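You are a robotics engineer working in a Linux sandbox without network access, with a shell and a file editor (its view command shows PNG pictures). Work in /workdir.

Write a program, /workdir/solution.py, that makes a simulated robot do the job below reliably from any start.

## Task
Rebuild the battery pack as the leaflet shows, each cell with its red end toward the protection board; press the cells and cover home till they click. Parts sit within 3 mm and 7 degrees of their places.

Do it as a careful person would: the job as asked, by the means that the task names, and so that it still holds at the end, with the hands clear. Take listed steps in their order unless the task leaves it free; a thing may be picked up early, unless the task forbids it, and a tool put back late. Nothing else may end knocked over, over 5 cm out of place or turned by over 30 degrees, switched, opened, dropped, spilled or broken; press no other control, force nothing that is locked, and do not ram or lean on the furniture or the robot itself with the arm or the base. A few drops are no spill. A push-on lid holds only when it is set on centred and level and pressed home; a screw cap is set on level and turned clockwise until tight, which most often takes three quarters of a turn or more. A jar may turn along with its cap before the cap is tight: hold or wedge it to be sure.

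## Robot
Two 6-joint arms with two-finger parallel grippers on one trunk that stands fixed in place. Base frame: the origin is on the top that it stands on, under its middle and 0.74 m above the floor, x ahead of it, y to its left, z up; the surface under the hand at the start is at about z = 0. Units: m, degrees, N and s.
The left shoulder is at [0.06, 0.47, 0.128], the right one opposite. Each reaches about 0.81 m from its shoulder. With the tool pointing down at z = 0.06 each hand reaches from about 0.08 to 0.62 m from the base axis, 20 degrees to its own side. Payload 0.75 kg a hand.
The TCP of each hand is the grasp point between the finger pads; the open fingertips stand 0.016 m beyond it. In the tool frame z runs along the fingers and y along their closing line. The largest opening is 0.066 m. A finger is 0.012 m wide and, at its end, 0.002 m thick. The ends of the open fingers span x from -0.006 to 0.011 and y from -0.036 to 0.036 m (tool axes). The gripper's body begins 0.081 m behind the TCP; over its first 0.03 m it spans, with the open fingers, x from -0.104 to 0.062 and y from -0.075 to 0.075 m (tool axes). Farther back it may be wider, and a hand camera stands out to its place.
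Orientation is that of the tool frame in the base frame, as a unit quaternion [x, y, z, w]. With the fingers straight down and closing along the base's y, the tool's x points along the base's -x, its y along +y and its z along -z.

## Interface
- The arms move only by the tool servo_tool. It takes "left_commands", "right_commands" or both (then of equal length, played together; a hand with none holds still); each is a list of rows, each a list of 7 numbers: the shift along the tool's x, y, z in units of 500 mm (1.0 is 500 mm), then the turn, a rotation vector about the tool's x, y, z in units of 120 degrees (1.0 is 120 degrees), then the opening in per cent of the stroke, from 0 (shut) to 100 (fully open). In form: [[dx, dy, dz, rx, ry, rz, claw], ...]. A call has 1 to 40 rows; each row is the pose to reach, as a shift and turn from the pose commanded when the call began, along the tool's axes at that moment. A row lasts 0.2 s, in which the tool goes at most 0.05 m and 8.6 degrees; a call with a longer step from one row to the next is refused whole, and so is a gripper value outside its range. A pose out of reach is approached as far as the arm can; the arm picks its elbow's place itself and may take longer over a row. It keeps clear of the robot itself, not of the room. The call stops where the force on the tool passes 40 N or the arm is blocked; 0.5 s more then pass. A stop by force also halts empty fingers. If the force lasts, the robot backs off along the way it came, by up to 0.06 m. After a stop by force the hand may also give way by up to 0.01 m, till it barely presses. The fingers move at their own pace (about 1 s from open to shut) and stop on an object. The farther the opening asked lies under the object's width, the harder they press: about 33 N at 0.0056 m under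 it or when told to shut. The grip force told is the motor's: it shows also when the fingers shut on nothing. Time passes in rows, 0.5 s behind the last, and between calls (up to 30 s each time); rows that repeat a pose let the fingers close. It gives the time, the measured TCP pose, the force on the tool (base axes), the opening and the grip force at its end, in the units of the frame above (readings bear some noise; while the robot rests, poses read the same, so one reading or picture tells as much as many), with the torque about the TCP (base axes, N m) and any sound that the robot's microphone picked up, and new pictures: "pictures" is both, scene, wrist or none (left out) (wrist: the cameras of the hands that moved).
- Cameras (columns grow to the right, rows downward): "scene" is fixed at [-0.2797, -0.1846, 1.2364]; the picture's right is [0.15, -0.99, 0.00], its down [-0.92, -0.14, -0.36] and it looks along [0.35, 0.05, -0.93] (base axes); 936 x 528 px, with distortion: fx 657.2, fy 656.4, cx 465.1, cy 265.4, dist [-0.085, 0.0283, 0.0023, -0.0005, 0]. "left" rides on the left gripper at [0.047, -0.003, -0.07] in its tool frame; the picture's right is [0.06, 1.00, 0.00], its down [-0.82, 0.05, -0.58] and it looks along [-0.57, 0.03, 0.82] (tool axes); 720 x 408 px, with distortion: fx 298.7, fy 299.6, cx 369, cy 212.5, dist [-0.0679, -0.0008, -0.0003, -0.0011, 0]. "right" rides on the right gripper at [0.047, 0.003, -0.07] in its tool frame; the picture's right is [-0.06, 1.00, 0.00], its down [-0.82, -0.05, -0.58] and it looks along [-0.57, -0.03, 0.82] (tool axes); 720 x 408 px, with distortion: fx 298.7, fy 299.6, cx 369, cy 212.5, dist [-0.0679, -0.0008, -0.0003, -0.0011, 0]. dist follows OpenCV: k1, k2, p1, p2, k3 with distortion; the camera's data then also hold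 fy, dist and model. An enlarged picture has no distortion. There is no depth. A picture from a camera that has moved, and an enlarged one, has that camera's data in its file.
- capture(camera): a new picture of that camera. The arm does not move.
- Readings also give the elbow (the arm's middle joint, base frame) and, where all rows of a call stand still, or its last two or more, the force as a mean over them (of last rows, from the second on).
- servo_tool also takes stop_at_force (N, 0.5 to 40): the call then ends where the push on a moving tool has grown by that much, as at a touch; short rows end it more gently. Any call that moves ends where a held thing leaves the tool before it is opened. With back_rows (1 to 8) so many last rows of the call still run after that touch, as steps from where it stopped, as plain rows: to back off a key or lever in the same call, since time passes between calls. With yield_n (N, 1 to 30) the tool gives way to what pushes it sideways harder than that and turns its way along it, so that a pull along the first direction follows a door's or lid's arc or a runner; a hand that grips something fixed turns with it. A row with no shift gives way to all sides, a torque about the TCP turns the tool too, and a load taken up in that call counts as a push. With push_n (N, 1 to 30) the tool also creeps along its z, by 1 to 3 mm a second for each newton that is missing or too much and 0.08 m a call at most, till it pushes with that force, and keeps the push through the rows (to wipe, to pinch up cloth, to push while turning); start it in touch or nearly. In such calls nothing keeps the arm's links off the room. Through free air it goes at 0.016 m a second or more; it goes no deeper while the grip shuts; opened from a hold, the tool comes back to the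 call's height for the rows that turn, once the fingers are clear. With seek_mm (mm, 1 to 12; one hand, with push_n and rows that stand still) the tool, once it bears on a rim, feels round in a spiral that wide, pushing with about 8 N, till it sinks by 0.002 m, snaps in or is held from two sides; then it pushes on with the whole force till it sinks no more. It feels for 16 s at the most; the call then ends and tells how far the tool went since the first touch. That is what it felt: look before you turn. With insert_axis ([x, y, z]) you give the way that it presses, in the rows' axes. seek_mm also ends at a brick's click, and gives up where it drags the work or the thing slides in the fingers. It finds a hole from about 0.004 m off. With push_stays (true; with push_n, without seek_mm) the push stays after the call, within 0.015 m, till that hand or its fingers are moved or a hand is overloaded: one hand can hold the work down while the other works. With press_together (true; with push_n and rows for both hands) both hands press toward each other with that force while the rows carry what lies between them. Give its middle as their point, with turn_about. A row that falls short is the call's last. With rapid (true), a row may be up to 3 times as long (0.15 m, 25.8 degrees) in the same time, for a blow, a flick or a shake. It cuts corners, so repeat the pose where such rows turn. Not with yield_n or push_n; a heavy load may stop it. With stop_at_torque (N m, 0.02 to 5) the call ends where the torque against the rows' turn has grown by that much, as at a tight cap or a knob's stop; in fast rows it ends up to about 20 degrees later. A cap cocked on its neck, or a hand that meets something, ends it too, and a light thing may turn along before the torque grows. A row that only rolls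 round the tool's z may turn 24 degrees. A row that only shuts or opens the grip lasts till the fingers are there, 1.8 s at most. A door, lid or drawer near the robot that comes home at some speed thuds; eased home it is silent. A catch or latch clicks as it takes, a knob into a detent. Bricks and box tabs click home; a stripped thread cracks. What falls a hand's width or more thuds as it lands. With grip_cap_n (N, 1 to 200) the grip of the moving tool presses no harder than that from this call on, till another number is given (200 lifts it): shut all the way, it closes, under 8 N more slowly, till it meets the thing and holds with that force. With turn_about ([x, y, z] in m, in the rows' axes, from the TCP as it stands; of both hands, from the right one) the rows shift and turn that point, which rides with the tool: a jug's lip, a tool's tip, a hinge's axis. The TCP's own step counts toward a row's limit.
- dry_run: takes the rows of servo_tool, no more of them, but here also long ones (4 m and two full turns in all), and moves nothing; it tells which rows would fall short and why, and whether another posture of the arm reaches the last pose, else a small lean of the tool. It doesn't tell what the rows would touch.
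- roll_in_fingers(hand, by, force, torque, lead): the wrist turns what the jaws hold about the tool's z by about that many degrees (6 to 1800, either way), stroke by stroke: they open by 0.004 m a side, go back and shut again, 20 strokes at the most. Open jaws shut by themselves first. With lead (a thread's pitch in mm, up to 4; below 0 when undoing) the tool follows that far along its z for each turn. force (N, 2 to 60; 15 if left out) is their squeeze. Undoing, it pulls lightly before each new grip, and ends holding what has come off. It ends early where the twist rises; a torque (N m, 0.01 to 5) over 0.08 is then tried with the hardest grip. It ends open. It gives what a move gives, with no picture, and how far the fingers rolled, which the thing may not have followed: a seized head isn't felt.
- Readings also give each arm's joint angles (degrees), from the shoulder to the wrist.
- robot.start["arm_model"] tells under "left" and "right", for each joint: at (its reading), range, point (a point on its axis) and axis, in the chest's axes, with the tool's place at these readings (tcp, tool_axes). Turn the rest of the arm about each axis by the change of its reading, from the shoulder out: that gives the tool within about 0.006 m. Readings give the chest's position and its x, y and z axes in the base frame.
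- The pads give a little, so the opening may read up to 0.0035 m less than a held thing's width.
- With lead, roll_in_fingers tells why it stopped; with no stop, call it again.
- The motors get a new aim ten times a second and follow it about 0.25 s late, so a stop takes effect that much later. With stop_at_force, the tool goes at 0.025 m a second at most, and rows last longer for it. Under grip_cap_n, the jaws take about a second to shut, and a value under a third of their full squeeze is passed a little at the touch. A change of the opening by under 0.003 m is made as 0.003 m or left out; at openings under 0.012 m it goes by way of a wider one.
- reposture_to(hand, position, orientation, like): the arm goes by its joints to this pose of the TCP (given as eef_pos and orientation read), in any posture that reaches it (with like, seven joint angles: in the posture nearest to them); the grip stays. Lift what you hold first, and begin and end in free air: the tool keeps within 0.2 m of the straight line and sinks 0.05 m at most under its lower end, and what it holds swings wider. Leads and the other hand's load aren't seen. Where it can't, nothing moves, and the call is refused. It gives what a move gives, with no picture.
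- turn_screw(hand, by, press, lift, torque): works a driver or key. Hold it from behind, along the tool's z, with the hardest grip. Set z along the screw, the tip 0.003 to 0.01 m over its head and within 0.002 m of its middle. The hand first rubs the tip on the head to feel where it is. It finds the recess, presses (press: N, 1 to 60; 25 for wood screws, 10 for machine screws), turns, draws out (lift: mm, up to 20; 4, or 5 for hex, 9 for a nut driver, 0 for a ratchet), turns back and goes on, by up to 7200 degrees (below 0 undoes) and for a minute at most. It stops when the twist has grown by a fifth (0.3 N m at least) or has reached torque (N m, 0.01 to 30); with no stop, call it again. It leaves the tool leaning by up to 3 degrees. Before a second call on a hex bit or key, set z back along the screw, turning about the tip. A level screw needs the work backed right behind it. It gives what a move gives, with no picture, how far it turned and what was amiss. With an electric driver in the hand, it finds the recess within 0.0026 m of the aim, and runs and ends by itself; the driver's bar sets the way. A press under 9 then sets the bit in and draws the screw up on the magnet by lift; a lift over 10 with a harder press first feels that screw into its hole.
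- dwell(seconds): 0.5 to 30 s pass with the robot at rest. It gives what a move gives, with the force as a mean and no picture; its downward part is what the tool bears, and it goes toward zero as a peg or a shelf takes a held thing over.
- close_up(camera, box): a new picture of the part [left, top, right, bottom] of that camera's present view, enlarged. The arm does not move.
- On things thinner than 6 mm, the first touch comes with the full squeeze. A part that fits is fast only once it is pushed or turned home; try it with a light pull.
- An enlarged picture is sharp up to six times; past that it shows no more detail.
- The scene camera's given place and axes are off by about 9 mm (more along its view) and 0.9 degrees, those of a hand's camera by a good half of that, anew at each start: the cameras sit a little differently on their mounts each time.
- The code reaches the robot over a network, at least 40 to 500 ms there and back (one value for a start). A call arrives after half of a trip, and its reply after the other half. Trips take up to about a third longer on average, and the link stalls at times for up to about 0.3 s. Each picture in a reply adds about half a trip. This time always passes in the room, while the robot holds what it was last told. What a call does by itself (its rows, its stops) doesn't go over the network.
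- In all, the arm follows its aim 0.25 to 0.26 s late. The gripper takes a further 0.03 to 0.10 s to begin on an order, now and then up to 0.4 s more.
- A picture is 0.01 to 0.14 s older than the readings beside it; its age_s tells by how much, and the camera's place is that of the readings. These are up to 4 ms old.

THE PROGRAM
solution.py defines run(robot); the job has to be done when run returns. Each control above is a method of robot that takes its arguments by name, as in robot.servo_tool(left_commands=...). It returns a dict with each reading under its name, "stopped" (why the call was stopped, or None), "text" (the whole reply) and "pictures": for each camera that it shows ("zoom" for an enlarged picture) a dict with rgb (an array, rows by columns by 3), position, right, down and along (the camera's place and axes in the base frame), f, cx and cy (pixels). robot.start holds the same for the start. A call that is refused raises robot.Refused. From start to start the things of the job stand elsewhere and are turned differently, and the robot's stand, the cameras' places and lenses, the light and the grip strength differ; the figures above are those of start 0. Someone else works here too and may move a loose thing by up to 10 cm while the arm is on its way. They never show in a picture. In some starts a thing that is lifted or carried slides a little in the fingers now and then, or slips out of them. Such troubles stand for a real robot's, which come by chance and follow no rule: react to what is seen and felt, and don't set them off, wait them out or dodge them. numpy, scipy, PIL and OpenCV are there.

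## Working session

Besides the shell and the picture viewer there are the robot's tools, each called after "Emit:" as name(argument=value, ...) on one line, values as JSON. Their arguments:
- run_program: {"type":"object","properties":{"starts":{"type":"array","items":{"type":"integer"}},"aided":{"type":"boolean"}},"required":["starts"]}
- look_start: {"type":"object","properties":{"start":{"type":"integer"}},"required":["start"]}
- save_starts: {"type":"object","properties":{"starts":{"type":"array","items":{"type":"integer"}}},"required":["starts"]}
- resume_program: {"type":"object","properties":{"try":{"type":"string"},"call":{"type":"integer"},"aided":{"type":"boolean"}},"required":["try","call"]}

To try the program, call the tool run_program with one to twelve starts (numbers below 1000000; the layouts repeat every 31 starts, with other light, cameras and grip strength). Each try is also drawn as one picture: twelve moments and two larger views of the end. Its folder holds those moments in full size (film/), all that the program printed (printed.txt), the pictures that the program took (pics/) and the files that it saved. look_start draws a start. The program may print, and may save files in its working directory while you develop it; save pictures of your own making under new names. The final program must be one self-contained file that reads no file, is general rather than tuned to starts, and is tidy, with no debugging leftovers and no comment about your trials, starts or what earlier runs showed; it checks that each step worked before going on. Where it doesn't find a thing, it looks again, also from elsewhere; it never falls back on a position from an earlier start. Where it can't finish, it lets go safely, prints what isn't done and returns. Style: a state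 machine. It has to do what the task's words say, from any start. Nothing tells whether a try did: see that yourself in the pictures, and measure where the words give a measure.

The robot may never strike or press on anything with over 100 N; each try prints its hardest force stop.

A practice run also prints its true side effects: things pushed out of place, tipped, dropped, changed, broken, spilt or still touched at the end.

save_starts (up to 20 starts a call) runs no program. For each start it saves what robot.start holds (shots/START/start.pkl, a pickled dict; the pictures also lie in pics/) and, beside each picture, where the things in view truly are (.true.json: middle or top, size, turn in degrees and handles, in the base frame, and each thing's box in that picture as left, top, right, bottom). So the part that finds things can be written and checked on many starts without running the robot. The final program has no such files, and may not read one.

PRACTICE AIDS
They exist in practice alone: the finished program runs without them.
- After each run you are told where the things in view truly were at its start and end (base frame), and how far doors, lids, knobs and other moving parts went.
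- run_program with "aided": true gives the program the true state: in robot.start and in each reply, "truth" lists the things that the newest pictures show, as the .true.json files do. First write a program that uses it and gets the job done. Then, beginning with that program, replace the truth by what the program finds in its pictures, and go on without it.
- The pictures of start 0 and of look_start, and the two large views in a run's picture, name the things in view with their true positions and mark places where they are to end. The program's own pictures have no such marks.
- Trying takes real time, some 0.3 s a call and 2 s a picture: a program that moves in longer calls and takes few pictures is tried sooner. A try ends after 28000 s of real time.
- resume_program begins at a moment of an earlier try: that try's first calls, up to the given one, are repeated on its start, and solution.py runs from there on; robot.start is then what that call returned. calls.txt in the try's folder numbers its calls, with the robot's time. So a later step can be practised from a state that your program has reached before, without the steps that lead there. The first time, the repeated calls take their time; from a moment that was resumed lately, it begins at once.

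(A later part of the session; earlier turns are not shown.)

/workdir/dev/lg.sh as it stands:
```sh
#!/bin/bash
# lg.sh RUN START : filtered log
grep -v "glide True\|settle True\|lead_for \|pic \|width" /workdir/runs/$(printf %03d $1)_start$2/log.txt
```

Emit:
run_program(starts=[420000,420001,420002,420003,420004,420005,420006,420007,420008,420009,420010,420011])

```text
start 420000: the program ran to its end; ended at 572 s after 326 calls; force stops 0; side effects: none; picture: runs/029_start420000/film.png
truly, at the start (base frame, m): green protection board middle [0.28, -0.251, 0.01], turned 119.0 degrees; green cell middle [0.17, 0.144, 0.014], turned -85.0 degrees; green cell middle [0.201, 0.05, 0.015], turned 90.0 degrees; green cell middle [0.086, -0.006, 0.009], turned -102.0 degrees; green cell middle [0.201, -0.15, 0.015], turned 90.0 degrees; green cell middle [0.283, 0.18, 0.015], turned 90.0 degrees; green cell middle [0.361, 0.171, 0.014], turned 15.0 degrees; battery cover middle [0.371, -0.02, 0.014], turned -90.0 degrees; battery shell middle [0.283, 0.0, 0.019], turned -90.0 degrees; beige kit board middle [0.283, 0.0, 0.006], turned -90.0 degrees; battery leaflet middle [0.526, 0.002, 0.133], turned -91.0 degrees; grey tray middle [0.388, 0.375, 0.02], turned -90.0 degrees; yellow cloth middle [0.396, 0.397, 0.023], its own corners [[0.417, 0.285, 0.005], [0.427, 0.399, 0.005], [0.317, 0.472, 0.005], [0.451, 0.364, 0.005]], 21% lying open
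truly, at the end (base frame, m): green protection board middle [0.283, -0.104, 0.028], turned 91.0 degrees; green cell middle [0.298, 0.082, 0.026], turned -90.0 degrees; green cell middle [0.298, 0.013, 0.026], turned -90.0 degrees; battery cover middle [0.283, 0.0, 0.029], turned -90.0 degrees; yellow cloth middle [0.396, 0.397, 0.023], its own corners [[0.417, 0.285, 0.005], [0.427, 0.399, 0.005], [0.317, 0.472, 0.005], [0.451, 0.364, 0.005]], 21% lying open; grey tray middle [0.388, 0.375, 0.02], turned -90.0 degrees
The pack is assembled.
be su ca ca se ch ch ch pr ch pr ch pr ch pr ch pr ch pr ch in ta pr ch fi  33 pics 326 calls

start 420001: the program ran to its end; ended at 645 s after 326 calls; force stops 0; side effects: none; picture: runs/029_start420001/film.png
truly, at the start (base frame, m): green protection board middle [0.2, -0.231, 0.013], turned 146.0 degrees; green cell middle [0.202, 0.131, 0.015], turned 82.0 degrees; green cell middle [0.201, 0.05, 0.015], turned 90.0 degrees; green cell middle [0.116, 0.033, 0.009], turned -101.0 degrees; green cell middle [0.148, -0.168, 0.013], turned -176.0 degrees; green cell middle [0.279, 0.232, 0.009], turned 174.0 degrees; green cell middle [0.358, 0.18, 0.015], turned -90.0 degrees; battery cover middle [0.371, -0.02, 0.014], turned -90.0 degrees; battery shell middle [0.283, 0.0, 0.019], turned -90.0 degrees; beige kit board middle [0.283, 0.0, 0.006], turned -90.0 degrees; battery leaflet middle [0.529, -0.049, 0.133], turned -93.0 degrees; grey tray middle [0.388, 0.375, 0.02], turned -90.0 degrees; yellow cloth middle [0.396, 0.396, 0.023], its own corners [[0.417, 0.285, 0.005], [0.427, 0.399, 0.005], [0.317, 0.472, 0.005], [0.451, 0.364, 0.005]], 21% lying open
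truly, at the end (base frame, m): green protection board middle [0.284, -0.103, 0.028], turned 90.0 degrees; green cell middle [0.268, 0.082, 0.026], turned -90.0 degrees; green cell middle [0.298, 0.082, 0.026], turned -90.0 degrees; green cell middle [0.298, 0.013, 0.026], turned -90.0 degrees; battery cover middle [0.283, 0.0, 0.029], turned -90.0 degrees; yellow cloth middle [0.396, 0.397, 0.023], its own corners [[0.417, 0.286, 0.005], [0.427, 0.4, 0.005], [0.317, 0.473, 0.005], [0.452, 0.365, 0.005]], 22% lying open; grey tray middle [0.388, 0.376, 0.02], turned -90.0 degrees
The pack is assembled.
be su ca ca se ch ch ch pr ch pr ch pr ch pr ch pr ch pr ch in ta pr ch fi  32 pics 326 calls

start 420002: the program ran to its end; ended at 669 s after 325 calls; force stops 0; side effects: none; picture: runs/029_start420002/film.png
truly, at the start (base frame, m): green protection board middle [0.262, -0.301, 0.015], turned 156.0 degrees; green cell middle [0.15, 0.022, 0.009], turned 82.0 degrees; green cell middle [0.201, -0.05, 0.015], turned 90.0 degrees; green cell middle [0.2, -0.129, 0.016], turned 73.0 degrees; green cell middle [0.173, -0.27, 0.014], turned 34.0 degrees; green cell middle [0.269, 0.088, 0.014], turned 164.0 degrees; green cell middle [0.375, 0.079, 0.014], turned -3.0 degrees; battery cover middle [0.371, -0.12, 0.014], turned -90.0 degrees; battery shell middle [0.283, -0.1, 0.019], turned -90.0 degrees; beige kit board middle [0.283, -0.1, 0.006], turned -90.0 degrees; battery leaflet middle [0.528, -0.1, 0.133], turned -90.0 degrees; grey tray middle [0.388, 0.275, 0.02], turned -90.0 degrees; yellow cloth middle [0.396, 0.296, 0.023], its own corners [[0.417, 0.185, 0.005], [0.427, 0.299, 0.005], [0.317, 0.372, 0.005], [0.451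, 0.264, 0.005]], 21% lying open
truly, at the end (base frame, m): green protection board middle [0.283, -0.204, 0.028], turned 90.0 degrees; green cell middle [0.268, -0.018, 0.026], turned -90.0 degrees; green cell middle [0.298, -0.087, 0.026], turned -89.0 degrees; green cell middle [0.268, -0.156, 0.026], turned -90.0 degrees; green cell middle [0.298, -0.156, 0.026], turned -90.0 degrees; green cell middle [0.268, -0.087, 0.026], turned -90.0 degrees; green cell middle [0.298, -0.018, 0.026], turned -90.0 degrees; battery cover middle [0.283, -0.1, 0.029], turned -90.0 degrees; yellow cloth middle [0.396, 0.296, 0.023], its own corners [[0.417, 0.185, 0.005], [0.427, 0.299, 0.005], [0.317, 0.372, 0.005], [0.451, 0.264, 0.005]], 21% lying open; grey tray middle [0.388, 0.275, 0.02], turned -90.0 degrees; battery shell middle [0.283, -0.1, 0.019], turned -90.0 degrees
The pack is assembled.
be su ca ca se ch ch ch pr ch pr ch pr ch pr ch pr ch pr ch in ta pr ch fi  33 pics 325 calls

start 420003: the program ran to its end; ended at 639 s after 326 calls; force stops 0; side effects: none; picture: runs/029_start420003/film.png
truly, at the start (base frame, m): green protection board middle [0.102, -0.186, 0.01], turned -78.0 degrees; green cell middle [0.097, 0.216, 0.016], turned 52.0 degrees; green cell middle [0.049, 0.14, 0.009], turned -94.0 degrees; green cell middle [0.068, 0.068, 0.015], turned 12.0 degrees; green cell middle [0.102, -0.114, 0.015], turned 81.0 degrees; green cell middle [0.216, 0.241, 0.014], turned 86.0 degrees; green cell middle [0.283, 0.264, 0.014], turned 175.0 degrees; battery cover middle [0.271, 0.03, 0.014], turned -90.0 degrees; battery leaflet middle [0.428, 0.05, 0.133], turned -90.0 degrees; battery shell middle [0.183, 0.05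, 0.019], turned -90.0 degrees; beige kit board middle [0.183, 0.05, 0.006], turned -90.0 degrees; grey tray middle [0.288, 0.425, 0.02], turned -90.0 degrees; yellow cloth middle [0.296, 0.446, 0.023], its own corners [[0.317, 0.335, 0.005], [0.327, 0.449, 0.005], [0.217, 0.522, 0.005], [0.351, 0.414, 0.005]], 21% lying open
truly, at the end (base frame, m): green protection board middle [0.183, -0.054, 0.028], turned -90.0 degrees; green cell middle [0.198, -0.006, 0.026], turned -90.0 degrees; green cell middle [0.168, 0.132, 0.026], turned -90.0 degrees; battery cover middle [0.183, 0.05, 0.029], turned -90.0 degrees; yellow cloth middle [0.296, 0.446, 0.023], its own corners [[0.317, 0.335, 0.005], [0.327, 0.449, 0.005], [0.217, 0.522, 0.005], [0.351, 0.414, 0.005]], 21% lying open; grey tray middle [0.288, 0.425, 0.02], turned -90.0 degrees
The pack is assembled.
be su ca ca se ch ch ch pr ch pr ch pr ch pr ch pr ch ch lo ch pr ch in ta pr ch fi  36 pics 326 calls

start 420004: the program ran to its end; ended at 678 s after 360 calls; force stops 0; side effects: none; picture: runs/029_start420004/film.png
truly, at the start (base frame, m): green protection board middle [0.227, -0.291, 0.01], turned -57.0 degrees; green cell middle [0.129, 0.02, 0.009], turned -81.0 degrees; green cell middle [0.201, 0.0, 0.015], turned 90.0 degrees; green cell middle [0.202, -0.102, 0.014], turned -141.0 degrees; green cell middle [0.2, -0.181, 0.015], turned 72.0 degrees; green cell middle [0.275, 0.145, 0.016], turned 25.0 degrees; green cell middle [0.358, 0.13, 0.015], turned -90.0 degrees; battery cover middle [0.371, -0.07, 0.014], turned -90.0 degrees; battery shell middle [0.283, -0.05, 0.019], turned -90.0 degrees; beige kit board middle [0.283, -0.05, 0.006], turned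 -90.0 degrees; battery leaflet middle [0.52, -0.078, 0.133], turned -91.0 degrees; grey tray middle [0.388, 0.325, 0.02], turned -90.0 degrees; yellow cloth middle [0.396, 0.346, 0.023], its own corners [[0.417, 0.235, 0.005], [0.427, 0.349, 0.005], [0.317, 0.422, 0.005], [0.451, 0.314, 0.005]], 21% lying open
truly, at the end (base frame, m): green protection board middle [0.284, -0.154, 0.028], turned -90.0 degrees; green cell middle [0.298, -0.106, 0.026], turned -89.0 degrees; green cell middle [0.298, -0.037, 0.026], turned -90.0 degrees; green cell middle [0.268, -0.106, 0.026], turned -90.0 degrees; green cell middle [0.268, -0.037, 0.026], turned -90.0 degrees; green cell middle [0.298, 0.032, 0.026], turned -90.0 degrees; battery cover middle [0.283, -0.05, 0.029], turned -90.0 degrees; yellow cloth middle [0.396, 0.346, 0.023], its own corners [[0.417, 0.235, 0.005], [0.427, 0.349, 0.005], [0.317, 0.422, 0.005], [0.451, 0.314, 0.005]], 21% lying open; grey tray middle [0.388, 0.325, 0.02], turned -90.0 degrees
The pack is assembled.
be su ca ca se ch ch ch pr ch pr ch pr ch pr ch pr ch pr ch in ta pr ch fi  36 pics 360 calls

start 420005: the program ran to its end; ended at 799 s after 466 calls; force stops 0; side effects: none; picture: runs/029_start420005/film.png
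truly, at the start (base frame, m): green protection board middle [0.293, -0.085, 0.021], turned -90.0 degrees; green cell middle [0.186, 0.195, 0.014], turned 0.0 degrees; green cell middle [0.165, 0.137, 0.014], turned -112.0 degrees; green cell middle [0.201, 0.05, 0.015], turned -90.0 degrees; green cell middle [0.201, -0.05, 0.015], turned 90.0 degrees; green cell middle [0.283, 0.28, 0.015], turned 90.0 degrees; green cell middle [0.36, 0.301, 0.017], turned 32.0 degrees; battery cover middle [0.371, 0.08, 0.014], turned -90.0 degrees; battery shell middle [0.283, 0.1, 0.019], turned -90.0 degrees; beige kit board middle [0.283, 0.1, 0.006], turned -90.0 degrees; yellow cloth middle [0.396, 0.496, 0.023], its own corners [[0.417, 0.385, 0.005], [0.427, 0.499, 0.005], [0.317, 0.572, 0.005], [0.451, 0.464, 0.005]], 21% lying open; grey tray middle [0.388, 0.475, 0.02], turned -90.0 degrees; battery leaflet middle [0.519, 0.093, 0.133], turned -90.0 degrees
truly, at the end (base frame, m): green protection board middle [0.283, -0.004, 0.028], turned -90.0 degrees; green cell middle [0.299, 0.044, 0.026], turned -90.0 degrees; green cell middle [0.299, 0.113, 0.026], turned -90.0 degrees; green cell middle [0.269, 0.044, 0.026], turned -91.0 degrees; green cell middle [0.269, 0.113, 0.026], turned -90.0 degrees; green cell middle [0.202, 0.05, 0.014], turned 1.0 degrees; green cell middle [0.268, 0.182, 0.026], turned -90.0 degrees; battery cover middle [0.371, 0.08, 0.014], turned -90.0 degrees; yellow cloth middle [0.396, 0.496, 0.023], its own corners [[0.417, 0.385, 0.005], [0.427, 0.499, 0.005], [0.317, 0.572, 0.005], [0.451, 0.464, 0.005]], 21% lying open; grey tray middle [0.388, 0.475, 0.02], turned -90.0 degrees; battery shell middle [0.284, 0.1, 0.019], turned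 -90.0 degrees
Stopped because the cell 1 of the far row took too many tries. Not done: cell 1 of the far row, cover.
be su ca ca se ch ba ch ch pr ch pr ch pr ch pr ch pr ch lo ch pr ch in su se ch lo ch ba ba ba re su se ch ba ba ba re su se ch ba ba fi  54 pics 466 calls

start 420006: the program ran to its end; ended at 610 s after 362 calls; force stops 0; side effects: none; picture: runs/029_start420006/film.png
truly, at the start (base frame, m): green protection board middle [0.138, -0.126, 0.013], turned -81.0 degrees; green cell middle [0.151, 0.25, 0.015], turned -90.0 degrees; green cell middle [0.087, 0.038, 0.012], turned -20.0 degrees; green cell middle [0.13, 0.007, 0.014], turned 179.0 degrees; green cell middle [0.145, -0.049, 0.014], turned 27.0 degrees; green cell middle [0.233, 0.28, 0.015], turned 90.0 degrees; green cell middle [0.311, 0.287, 0.014], turned 31.0 degrees; battery cover middle [0.321, 0.08, 0.014], turned -90.0 degrees; battery shell middle [0.233, 0.1, 0.019], turned -90.0 degrees; beige kit board middle [0.233, 0.1, 0.006], turned -90.0 degrees; battery leaflet middle [0.473, 0.09, 0.133], turned -90.0 degrees; yellow cloth middle [0.346, 0.497, 0.023], its own corners [[0.367, 0.385, 0.005], [0.377, 0.499, 0.005], [0.267, 0.572, 0.005], [0.401, 0.464, 0.005]], 21% lying open; grey tray middle [0.338, 0.475, 0.02], turned -90.0 degrees
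truly, at the end (base frame, m): green protection board middle [0.233, -0.004, 0.028], turned -90.0 degrees; green cell middle [0.248, 0.113, 0.026], turned -90.0 degrees; battery cover middle [0.233, 0.1, 0.029], turned -90.0 degrees; yellow cloth middle [0.346, 0.497, 0.023], its own corners [[0.367, 0.385, 0.005], [0.377, 0.499, 0.005], [0.267, 0.572, 0.005], [0.401, 0.464, 0.005]], 21% lying open; grey tray middle [0.338, 0.475, 0.02], turned -90.0 degrees; battery shell middle [0.233, 0.1, 0.019], turned -90.0 degrees
The pack is assembled.
be su ca ca se ch ba ch ch pr ch pr ch pr ch pr ch re su se ch pr ch pr ch in ta pr ch fi  41 pics 362 calls

start 420007: the program ran to its end; ended at 563 s after 311 calls; force stops 0; side effects: none; picture: runs/029_start420007/film.png
truly, at the start (base frame, m): green protection board middle [0.113, -0.137, 0.013], turned 173.0 degrees; green cell middle [0.151, 0.25, 0.015], turned -90.0 degrees; green cell middle [0.073, 0.161, 0.009], turned -67.0 degrees; green cell middle [0.128, 0.051, 0.014], turned -148.0 degrees; green cell middle [0.129, -0.025, 0.014], turned 113.0 degrees; green cell middle [0.233, 0.28, 0.015], turned 90.0 degrees; green cell middle [0.308, 0.28, 0.015], turned -90.0 degrees; battery cover middle [0.321, 0.08, 0.014], turned -90.0 degrees; battery leaflet middle [0.479, 0.081, 0.133], turned -87.0 degrees; grey tray middle [0.338, 0.475, 0.02], turned -90.0 degrees; yellow cloth middle [0.346, 0.496, 0.023], its own corners [[0.367, 0.385, 0.005], [0.377, 0.499, 0.005], [0.267, 0.572, 0.005], [0.401, 0.464, 0.005]], 21% lying open; battery shell middle [0.233, 0.1, 0.019], turned -90.0 degrees; beige kit board middle [0.233, 0.1, 0.006], turned -90.0 degrees
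truly, at the end (base frame, m): green protection board middle [0.233, -0.004, 0.028], turned 90.0 degrees; green cell middle [0.248, 0.044, 0.026], turned -90.0 degrees; green cell middle [0.218, 0.113, 0.026], turned -91.0 degrees; green cell middle [0.248, 0.113, 0.026], turned -89.0 degrees; green cell middle [0.248, 0.182, 0.026], turned -89.0 degrees; battery cover middle [0.233, 0.1, 0.029], turned -90.0 degrees; yellow cloth middle [0.346, 0.496, 0.023], its own corners [[0.367, 0.385, 0.005], [0.377, 0.499, 0.005], [0.267, 0.572, 0.005], [0.401, 0.464, 0.005]], 21% lying open; grey tray middle [0.338, 0.475, 0.02], turned -90.0 degrees; battery shell middle [0.233, 0.1, 0.019], turned -90.0 degrees
The pack is assembled.
be su ca ca se ch ch ch pr ch pr ch pr ch pr ch pr ch pr ch in ta pr ch fi  33 pics 311 calls

start 420008: the program ran to its end; ended at 706 s after 339 calls; force stops 0; side effects: none; picture: runs/029_start420008/film.png
truly, at the start (base frame, m): green protection board middle [0.253, -0.246, 0.01], turned -105.0 degrees; green cell middle [0.151, 0.15, 0.015], turned -90.0 degrees; green cell middle [0.122, 0.057, 0.014], turned -42.0 degrees; green cell middle [0.126, -0.057, 0.014], turned 169.0 degrees; green cell middle [0.151, -0.15, 0.015], turned 90.0 degrees; green cell middle [0.233, 0.18, 0.015], turned 90.0 degrees; green cell middle [0.333, 0.185, 0.014], turned -168.0 degrees; battery cover middle [0.321, -0.02, 0.014], turned -90.0 degrees; battery leaflet middle [0.476, -0.074, 0.133], turned -89.0 degrees; battery shell middle [0.233, 0.0, 0.019], turned -90.0 degrees; beige kit board middle [0.233, 0.0, 0.006], turned -90.0 degrees; grey tray middle [0.338, 0.375, 0.02], turned -90.0 degrees; yellow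 cloth middle [0.346, 0.397, 0.023], its own corners [[0.367, 0.285, 0.005], [0.377, 0.399, 0.005], [0.267, 0.472, 0.005], [0.401, 0.364, 0.005]], 21% lying open
truly, at the end (base frame, m): green protection board middle [0.233, -0.104, 0.028], turned -90.0 degrees; green cell middle [0.248, 0.082, 0.026], turned -90.0 degrees; green cell middle [0.218, 0.082, 0.026], turned -90.0 degrees; battery cover middle [0.233, 0.0, 0.029], turned -90.0 degrees; yellow cloth middle [0.346, 0.397, 0.023], its own corners [[0.367, 0.285, 0.005], [0.377, 0.399, 0.005], [0.267, 0.472, 0.005], [0.401, 0.364, 0.005]], 21% lying open; grey tray middle [0.338, 0.375, 0.02], turned -90.0 degrees
The pack is assembled.
be su ca ca se ch ch ch pr ch pr ch pr ch pr ch pr ch pr ch in ta lo su se ch ta pr ch fi  37 pics 339 calls

start 420009: the program ran to its end; ended at 652 s after 354 calls; force stops 0; side effects: none; picture: runs/029_start420009/film.png
truly, at the start (base frame, m): green protection board middle [0.203, -0.2, 0.01], turned 95.0 degrees; green cell middle [0.201, 0.2, 0.015], turned -90.0 degrees; green cell middle [0.118, 0.05, 0.009], turned 144.0 degrees; green cell middle [0.201, 0.0, 0.015], turned -90.0 degrees; green cell middle [0.201, -0.1, 0.015], turned 90.0 degrees; green cell middle [0.226, 0.22, 0.014], turned -64.0 degrees; green cell middle [0.355, 0.223, 0.014], turned -2.0 degrees; battery cover middle [0.371, 0.03, 0.014], turned -90.0 degrees; battery shell middle [0.283, 0.05, 0.019], turned -90.0 degrees; battery leaflet middle [0.525, 0.034, 0.133], turned -93.0 degrees; beige kit board middle [0.283, 0.05, 0.006], turned -90.0 degrees; grey tray middle [0.388, 0.425, 0.02], turned -90.0 degrees; yellow cloth middle [0.396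, 0.446, 0.023], its own corners [[0.417, 0.335, 0.005], [0.427, 0.449, 0.005], [0.317, 0.522, 0.005], [0.451, 0.414, 0.005]], 21% lying open
truly, at the end (base frame, m): green protection board middle [0.284, -0.054, 0.028], turned 90.0 degrees; green cell middle [0.268, -0.006, 0.026], turned -89.0 degrees; green cell middle [0.298, 0.063, 0.026], turned -91.0 degrees; battery cover middle [0.283, 0.05, 0.029], turned -90.0 degrees; yellow cloth middle [0.396, 0.446, 0.023], its own corners [[0.417, 0.335, 0.005], [0.427, 0.449, 0.005], [0.317, 0.522, 0.005], [0.451, 0.414, 0.005]], 21% lying open; grey tray middle [0.388, 0.425, 0.02], turned -90.0 degrees
The pack is assembled.
be su ca ca se ch ch ch pr ch re su se ch pr ch pr ch pr ch pr ch pr ch in ta re su se ch ta pr ch fi  40 pics 354 calls

start 420010: the program ran to its end; ended at 617 s after 350 calls; force stops 0; side effects: none; picture: runs/029_start420010/film.png
truly, at the start (base frame, m): green protection board middle [0.151, -0.269, 0.015], turned 57.0 degrees; green cell middle [0.132, 0.091, 0.014], turned -167.0 degrees; green cell middle [0.12, 0.014, 0.014], turned -18.0 degrees; green cell middle [0.117, -0.091, 0.014], turned -121.0 degrees; green cell middle [0.151, -0.2, 0.015], turned 90.0 degrees; green cell middle [0.233, 0.13, 0.015], turned 90.0 degrees; green cell middle [0.308, 0.13, 0.015], turned -90.0 degrees; battery cover middle [0.336, -0.182, 0.013], turned 89.0 degrees; battery shell middle [0.233, -0.05, 0.019], turned -90.0 degrees; beige kit board middle [0.233, -0.05, 0.006], turned -90.0 degrees; battery leaflet middle [0.478, -0.05, 0.133], turned -90.0 degrees; grey tray middle [0.338, 0.325, 0.02], turned -90.0 degrees; yellow cloth middle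 [0.346, 0.347, 0.023], its own corners [[0.367, 0.235, 0.005], [0.377, 0.349, 0.005], [0.267, 0.422, 0.005], [0.401, 0.314, 0.005]], 21% lying open
truly, at the end (base frame, m): green protection board middle [0.234, -0.154, 0.028], turned 90.0 degrees; green cell middle [0.218, -0.037, 0.026], turned -90.0 degrees; green cell middle [0.248, 0.032, 0.026], turned -91.0 degrees; green cell middle [0.248, -0.037, 0.026], turned -91.0 degrees; battery cover middle [0.233, -0.05, 0.029], turned -90.0 degrees; yellow cloth middle [0.346, 0.347, 0.023], its own corners [[0.367, 0.235, 0.005], [0.377, 0.349, 0.005], [0.267, 0.422, 0.005], [0.401, 0.314, 0.005]], 21% lying open; grey tray middle [0.338, 0.325, 0.02], turned -90.0 degrees
The pack is assembled.
be su ca ca se ch ch ch ch pr ch pr ch pr ch pr ch pr ch pr ch in ta pr ch fi  37 pics 350 calls

start 420011: the program ran to its end; ended at 728 s after 399 calls; force stops 0; side effects: none; picture: runs/029_start420011/film.png
truly, at the start (base frame, m): green protection board middle [0.235, -0.238, 0.01], turned 68.0 degrees; green cell middle [0.149, 0.09, 0.012], turned 117.0 degrees; green cell middle [0.191, -0.008, 0.014], turned 1.0 degrees; green cell middle [0.201, -0.05, 0.015], turned -90.0 degrees; green cell middle [0.087, -0.044, 0.009], turned 41.0 degrees; green cell middle [0.283, 0.18, 0.015], turned 90.0 degrees; green cell middle [0.381, 0.176, 0.014], turned -167.0 degrees; battery cover middle [0.371, -0.02, 0.014], turned -90.0 degrees; battery shell middle [0.283, 0.0, 0.019], turned -90.0 degrees; beige kit board middle [0.283, 0.0, 0.006], turned -90.0 degrees; battery leaflet middle [0.528, 0.0, 0.133], turned -90.0 degrees; grey tray middle [0.388, 0.375, 0.02],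 turned -90.0 degrees; yellow cloth middle [0.396, 0.396, 0.023], its own corners [[0.417, 0.285, 0.005], [0.427, 0.399, 0.005], [0.317, 0.472, 0.005], [0.451, 0.364, 0.005]], 21% lying open
truly, at the end (base frame, m): green protection board middle [0.284, -0.104, 0.028], turned 89.0 degrees; green cell middle [0.298, 0.013, 0.026], turned -89.0 degrees; green cell middle [0.298, 0.082, 0.026], turned -90.0 degrees; green cell middle [0.268, 0.082, 0.026], turned -90.0 degrees; battery cover middle [0.283, 0.0, 0.029], turned -90.0 degrees; yellow cloth middle [0.396, 0.396, 0.023], its own corners [[0.417, 0.285, 0.005], [0.427, 0.399, 0.005], [0.317, 0.472, 0.005], [0.451, 0.364, 0.005]], 21% lying open; grey tray middle [0.388, 0.375, 0.02], turned -90.0 degrees
The pack is assembled.
be su ca ca se ch ch ch pr ch pr ch pr ch re su se ch pr ch pr ch re su se ch pr ch in ta pr ch fi  53 pics 399 calls
```

```bash
cd /workdir/dev; ./lg.sh 29 420005 | sed -n '/> choose/,$p' | cut -c1-240 | head -230
```

```text
> choose call 45
   plan protection board right 0.02 (176.8 17.6 5.1|y-90.2 p0.0 r0.1) (176.8 17.6 14.1|t0) try 1 twist 0
> approach call 45
   refine_part (184.7 10.4 10.0|y-89.9 p0.1 r-0.6) 0.97/343(e0.97/119)
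   plan right 0.71 (184.8 10.4 19.0|t1)
> grasp call 50
      grip True 0 8.00 (185.6 10.3 18.2|t1)
> carry call 55
   refine_held (3.1 0.0 23.7|y-179.3 p-2.2 r-0.3) 0.86/161(e0.75/88)
   fit_shell [-0.3  0.1 -0.3 -0.   0.4  0.1] 0.74/585(e0.87/261)
   fit_shell [-0.3  0.1 -0.4  0.   0.5  0.1] 0.75/471(e0.88/214)
   fit_shell [-0.3  0.1 -0.4  0.   0.5  0.1] 0.75/471(e0.88/214)
> lay call 58
      settle False [ 0.2 -1.   0.1] 0.06
      settle False [ 0.1  0.5 -1.8] 0.20
> back_off call 67
> carry call 68
   refine_held (3.1 0.0 23.3|y-179.2 p-4.0 r-0.5) 0.86/160(e0.75/84)
   fit_shell [-0.3 -0.1 -0.4  0.   0.4  0.1] 0.88/593(e0.85/267)
> lay call 71
      settle False [0.2 0.8 0.6] 0.23
      settle False [-0.1 -0.9 -0.4] 0.50
      grip True 16.00 16.00 (102.2 0.0 23.2|t4)
> check call 82
   fit_shell [ 0.1  0.3 -0.1 -0.4  0.3 -0. ] 0.93/726(e0.88/336)
   find_seated True protection board (103.7 -0.4 18.0|y-90.0 p-0.1 r-0.6) 0.78/489(e0.98/187)
> choose call 87
   plan cell 3 of the far row left 0.69 (-184.6 2.4 13.6|y179.0 p-0.1 r0.0) (-184.6 2.4 6.6|t0) try 1 twist 0
> approach call 87
   refine_part (-180.7 0.7 14.1|y-179.9 p0.2 r0.0) 0.93/273(e0.99/81)
   plan left 1.02 (-180.8 0.7 7.1|t0)
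> grasp call 92
      grip True 0 17.00 (-181.1 0.8 7.2|t0)
> carry call 101
   refine_held (4.0 0.2 8.4|y179.7 p0.8 r0.0) 0.91/191(e0.94/81)
   fit_shell [ 0.7  0.2 -0.2  0.1  0.1  0.1] 0.90/281(e0.88/148)
> lay call 105
      grip True 25.00 25.00 (-80.3 15.5 23.0|t1)
> press call 111
   ! call 117 left None ['heard: snap'] [-1.1 -3.5  7.4]
> choose call 120
   plan cell 2 of the far row left 0.69 (-36.4 -118.4 14.3|y-21.3 p-0.1 r-0.0) (-36.4 -118.4 7.3|t0) try 1 twist 0
> approach call 120
   refine_part (-35.9 -118.9 14.1|y-21.4 p0.6 r-0.0) 0.95/259(e0.99/78)
   plan left 0.76 (-35.8 -118.9 7.1|t1)
> grasp call 123
      settle False [-0.6 -0.6  0.9] 0.72
      grip True 0 17.00 (-35.4 -117.7 6.3|t1)
> carry call 130
   refine_held (1.9 0.1 7.6|y-179.4 p2.0 r0.0) 0.78/183(e0.65/81)
   fit_shell [ 0.7  0.1  0.3  0.   0.1 -0. ] 0.84/473(e0.68/125)
> lay call 133
      settle False [-1.   0.6  2.4] 0.50
      grip True 25.00 25.00 (-11.9 17.1 22.4|t3)
> press call 144
   ! call 149 left None ['heard: snap'] [ 0.9 -2.   9.5]
> choose call 152
   plan cell 1 of the far row left 0.69 (-94.5 -96.7 14.0|y90.5 p-0.0 r0.0) (-94.5 -96.7 7.0|t0) try 1 twist 0
> approach call 152
   refine_part (-94.3 -95.9 14.1|y89.5 p0.8 r0.1) 0.95/263(e0.94/78)
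   plan left 0.79 (-94.3 -95.8 7.1|t1)
> grasp call 155
      grip True 0 17.00 (-95.2 -95.1 6.4|t1)
> carry call 162
   refine_held (4.3 0.1 7.5|y-179.6 p0.9 r0.0) 0.95/188(e1.00/81)
   fit_shell [ 0.3 -0.4 -0.4  0.6  0.1  0.1] 0.90/419(e0.69/113)
> lay call 165
      grip True 25.00 25.00 (58.0 15.4 20.6|t1)
> press call 174
   ! call 184 left None ['heard: snap'] [-1.  -1.  13.7]
> choose call 187
   plan cell 1 of the near row left 0.69 (50.1 -81.8 14.1|y-0.2 p-0.1 r-0.0) (50.0 -81.8 7.1|t0) try 1 twist 0
> approach call 187
   refine_part (51.4 -82.2 14.3|y-0.0 p-0.5 r-0.0) 0.90/270(e0.80/81)
   plan left 0.81 (51.3 -82.2 7.3|t1)
> grasp call 190
      settle False [-0.1 -0.7  1.3] 0.52
      settle False [ 0.1  0.7 -1.5] 0.31
      grip True 0 17.00 (50.5 -82.4 6.1|t1)
> carry call 200
   refine_held (2.5 0.2 7.4|y-179.9 p0.8 r0.0) 0.84/184(e0.82/80)
   fit_shell [ 0.7  0.1  0.5 -0.2 -0.3 -0.1] 0.71/431(e0.53/72)
   fit_shell [ 0.7  0.   0.6 -0.1 -0.9 -0.2] 0.73/344(e0.59/58)
   fit_shell [ 0.7  0.   0.6 -0.1 -0.9 -0.2] 0.74/344(e0.59/58)
> lay call 203
      settle False [-0.9 -0.3 -0.8] 0.40
      grip True 25.00 25.00 (59.0 -13.4 22.1|t2)
> press call 213
   ! call 219 left None ['heard: snap'] [-2.6 -2.5 13. ]
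   ! call 221 left stopped in row 3 (left hand): the held thing left the tool; the commanded pose is now the measured one ['stopped in row 3 (left hand): the held thing left the tool; the commanded pose is now the measured one'] [-1.1  1.  
> choose call 222
   plan cell 2 of the near row left 0.70 (150.1 -82.2 14.1|y179.4 p-0.0 r0.0) (150.1 -82.2 7.1|t0) try 1 twist 0
> approach call 222
   refine_part (150.4 -83.0 14.1|y-179.9 p-2.0 r0.0) 0.95/264(e0.99/78)
   plan left 0.88 (150.7 -83.0 7.1|t2)
> grasp call 225
      grip True 0 17.00 (149.5 -82.8 6.6|t2)
> carry call 234
   refine_held (2.4 0.0 7.8|y0.2 p-2.3 r-0.0) 0.91/194(e1.00/85)
   fit_shell [ 0.2  0.4 -0.3 -0.7 -0.1  0.2] 0.93/419(e0.79/47)
> lay call 238
      settle False [-0.8 -0.3  0.2] 0.52
      grip True 25.00 25.00 (-11.1 -14.2 22.0|t2)
> press call 248
   ! call 256 left None ['heard: snap'] [-2.  -1.7 16.1]
   ! call 258 left stopped in row 3 (left hand): the held thing left the tool; the commanded pose is now the measured one ['stopped in row 3 (left hand): the held thing left the tool; the commanded pose is now the measured one'] [-0.2  0.  
> choose call 259
   plan cell 3 of the near row left 23.10 (-230.3 97.9 8.5|y125.2 p0.1 r0.0) (-225.8 91.3 7.5|t12) try 1 twist 0
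> approach call 259
   refine_part None 0.34/255(e0.06/68) 0.33/259(e0.06/71) 0.10/184(e0.00/41) 0.39/251(e0.19/73) 0.32/262(e0.05/66)
   plan left 23.10 (-225.8 91.3 7.5|t12)
> look_around call 264
   loose co(17.5 89.8 3.9|y-0.6 p0.1 r-0.6) ce(-200.5 75.9 11.2|y125.6 p0.7 r0.0)
> choose call 266
   plan cell 3 of the near row left 2.00 (-200.5 75.9 11.2|y125.6 p0.7 r0.0) (-205.2 82.5 6.3|t1) try 2 twist 0
> approach call 266
   refine_part (-200.3 77.2 14.1|y125.1 p-0.5 r-0.0) 0.90/246(e0.77/77)
   plan left 1.46 (-204.9 83.7 7.0|t1)
> grasp call 269
      grip True 0 17.00 (-204.9 83.8 6.6|t0)
> carry call 275
   refine_held (-3.4 -0.1 6.1|y0.8 p-4.3 r-0.0) 0.83/179(e1.00/83)
   fit_shell [-0.3  0.6  0.5 -0.3  0.   0.2] 0.87/476(e0.86/84)
> lay call 280
      settle False [-0.2 -1.  -1. ] 0.24
      grip True 25.00 25.00 (-75.8 -12.2 21.4|t4)
> press call 289
   ! call 296 left None ['heard: snap'] [-0.3 -2.1 18.3]
   ! call 297 left None [] [-2.2 -1.  24.7]
> choose call 299
   plan cover left 0.00 (17.5 89.8 3.9|y-0.6 p0.1 r-0.6) (17.5 89.9 9.9|t1) try 1 twist 0
> inspect call 299
   fit_shell [-0.3 -0.4 -0.   0.3  0.1 -0.1] 0.89/771(e0.75/154)
   find_seated True protection board (103.8 -0.1 18.4|y-89.8 p0.1 r-0.2) 0.72/158(e0.67/61)
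   find_seated False cell 1 of the far row (55.6 14.8 29.4|y-0.2 p0.1 r0.2) 0.91/163(e0.62/32)
   fit_shell [ 0.3 -0.4 -0.2  0.2  0.2 -0.2] 0.90/879(e0.71/179)
   find_seated False cell 1 of the far row (55.1 15.2 28.1|y-0.2 p-0.2 r0.2) 0.72/147(e0.45/44)
   fit_shell [ 0.3  0.2  0.1 -0.2  0.2 -0.1] 0.87/1096(e0.70/266)
   find_seated False cell 1 of the far row (54.6 15.1 28.9|y0.0 p-0.1 r0.1) 0.88/318(e0.70/96)
   refine_part (54.5 15.1 29.0|y-0.0 p0.1 r-0.0) 0.88/214(e0.69/64)
   fit_shell [ 0.6  0.1  0.3 -0.2  0.1 -0.1] 0.87/781(e0.68/197)
   find_seated False cell 2 of the far row (-13.6 15.1 27.4|y-0.4 p0.1 r-0.2) 0.74/145(e0.44/43)
   fit_shell [ 0.2  0.1  0.5 -0.7  0.2 -0. ] 0.86/838(e0.66/140)
   find_seated True cell 2 of the far row (-13.6 14.9 27.4|y-0.3 p0.1 r-0.3) 0.82/314(e0.50/94)
   fit_shell [ 0.5  0.5  0.4 -0.2  0.  -0.1] 0.85/710(e0.67/238)
   find_seated True cell 3 of the far row (-82.4 15.3 26.8|y-0.3 p-0.2 r-0.1) 0.76/142(e0.52/42)
   find_seated True cell 1 of the near row (56.2 -15.0 25.8|y-0.2 p0.2 r-0.0) 0.75/80(e0.67/39)
   find_seated True cell 2 of the near row (-12.9 -15.2 25.8|y-0.1 p0.1 r-0.0) 0.69/103(e0.51/41)
   find_seated True cell 3 of the near row (-82.3 -15.0 26.7|y0.0 p-0.1 r0.1) 0.83/145(e0.70/44)
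> survey call 318
   find_shell (-2.7 2.3 -1.1|y-0.0 p-0.1 r0.2) 0.46/895(e0.51/387) 0.21/964(e0.07/414) 0.22/990(e0.08/423)
   loose ce(-41.1 35.6 13.9|y1.3 p-0.5 r0.0) co(17.6 89.7 4.0|y-0.5 p0.1 r-0.4)
> search call 320
   loose ce(-41.1 35.6 13.9|y1.3 p-0.5 r0.0) co(17.6 89.7 4.0|y-0.5 p0.1 r-0.4)
> choose call 320
   plan cell 1 of the far row left 52.63 (-41.1 35.6 13.9|y1.3 p-0.5 r0.0) (-49.1 36.5 15.7|t30) try 2 twist 0
> approach call 320
   refine_part None 0.20/258(e0.00/74) 0.33/151(e0.18/50) 0.21/247(e0.01/70) 0.21/261(e0.00/72) 0.20/249(e0.01/78)
   plan left 52.63 (-49.1 36.5 15.7|t30)
> look_around call 324
   loose co(17.6 89.7 4.0|y-0.5 p0.1 r-0.4) ce(-82.4 23.4 39.9|y-0.3 p-0.2 r-0.0)
> choose call 326
   plan cell 1 of the far row left 3.01 (-82.4 23.4 39.9|y-0.3 p-0.2 r-0.0) (-82.4 21.2 33.2|t18) try 3 twist 0
> approach call 326
   refine_part (-84.3 17.6 31.4|y-0.3 p-0.9 r-0.0) 0.55/230(e0.78/55) 0.41/281(e0.42/83) 0.82/223(e0.82/51)
   plan left 4.46 (-83.5 15.4 24.8|t19)
> grasp call 329
      grip True 0 17.00 (-83.9 15.4 25.1|t19)
   ! call 336 left None ['heard: pop'] [-1.4  0.5 -3.7]
> carry call 336
   refine_held (1.3 0.0 14.6|y-179.1 p7.5 r0.0) 0.88/178(e0.93/83)
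   fit_shell [ 0.2 -0.  -0.   0.   0.3  0.1] 0.83/541(e0.67/150)
> lay call 339
      settle False [0.9 0.8 5.7] 0.32
> back_off call 343
> carry call 344
   refine_held (1.0 0.0 13.7|y-179.4 p-0.9 r-0.0) 0.88/191(e0.85/80)
   fit_shell [ 0.3 -0.2 -0.   0.1  0.3  0. ] 0.86/530(e0.75/138)
> lay call 347
      settle False [-1.4  0.  -0.2] 0.38
      settle False [-0.7 -0.1  6.4] 0.35
> back_off call 353
> carry call 354
   refine_held (1.1 0.0 13.1|y-179.3 p9.9 r0.0) 0.84/173(e0.72/83)
   fit_shell [ 0.5  0.1  0.2 -0.2  0.3 -0.1] 0.82/442(e0.45/77)
   fit_shell [ 4.1  0.1  0.2 -0.2  0.3 -0.1] 0.75/353(e0.33/58)
   fit_shell [ 4.1  0.1  0.2 -0.2  0.3 -0.1] 0.75/353(e0.33/58)
> lay call 357
      settle False [ 0.1 -0.8 -2. ] 0.52
      settle False [ 0.4 -0.6  5.5] 0.42
> back_off call 364
> recover call 365
      grip True 25.00 25.00 (50.7 -81.7 12.6|t10)
> survey call 371
   find_shell (1.5 -0.5 0.9|y-0.3 p0.0 r0.7) 0.46/900(e0.50/393) 0.23/960(e0.07/410) 0.23/990(e0.07/422)
   loose ce(50.8 -78.2 14.0|y90.3 p-0.0 r0.0) co(17.6 89.7 4.0|y-0.5 p0.1 r-0.4)
> search call 374
   loose ce(50.8 -78.2 14.0|y90.3 p-0.0 r0.0) co(17.6 89.7 4.0|y-0.5 p0.1 r-0.4)
> choose call 374
   plan cell 1 of the far row left 0.69 (50.8 -78.2 14.0|y90.3 p-0.0 r0.0) (50.8 -78.2 7.0|t0) try 7 twist 0
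> approach call 374
   refine_part (50.6 -77.4 14.1|y89.5 p1.4 r0.0) 0.94/249(e0.88/76)
   plan left 0.83 (50.6 -77.2 7.1|t1)
> grasp call 378
      grip True 0 17.00 (50.6 -77.3 6.4|t1)
> carry call 384
   refine_held (2.2 0.1 8.1|y-179.9 p4.5 r-0.0) 0.77/181(e0.61/82)
   fit_shell [ 0.7 -0.   0.3 -0.1  0.2 -0.1] 0.80/432(e0.48/77)
   fit_shell [ 4.3 -0.   0.4 -0.2  0.1 -0.1] 0.73/348(e0.32/60)
   fit_shell [ 0.7  0.   0.4 -0.3  0.2 -0.1] 0.79/341(e0.45/58)
> lay call 387
      settle False [ 0.6 -0.4 -1.1] 0.31
      settle False [0.4 2.2 5.3] 0.52
> back_off call 394
> carry call 395
   refine_held (3.7 0.0 7.3|y-179.4 p-3.6 r0.0) 0.94/194(e0.93/80)
   fit_shell [ 0.1  0.  -0.2  0.   0.3  0. ] 0.88/497(e0.82/127)
> lay call 398
      settle False [ 2.4 -6.3 -2. ] 1.42
      settle False [ 3.3 -3.6  6.2] 0.55
> back_off call 404
> carry call 405
   refine_held (3.8 0.1 6.4|y-179.6 p7.3 r0.0) 0.83/178(e0.72/82)
   fit_shell [ 0.7  0.1  0.3 -0.3  0.1 -0. ] 0.86/425(e0.53/70)
> lay call 408
      settle False [ 0.3 -0.3 -1.7] 0.21
      settle False [0.5 1.  5.7] 0.36
> back_off call 414
> recover call 415
      grip True 25.00 24.80 (22.1 -105.4 8.3|t10)
```

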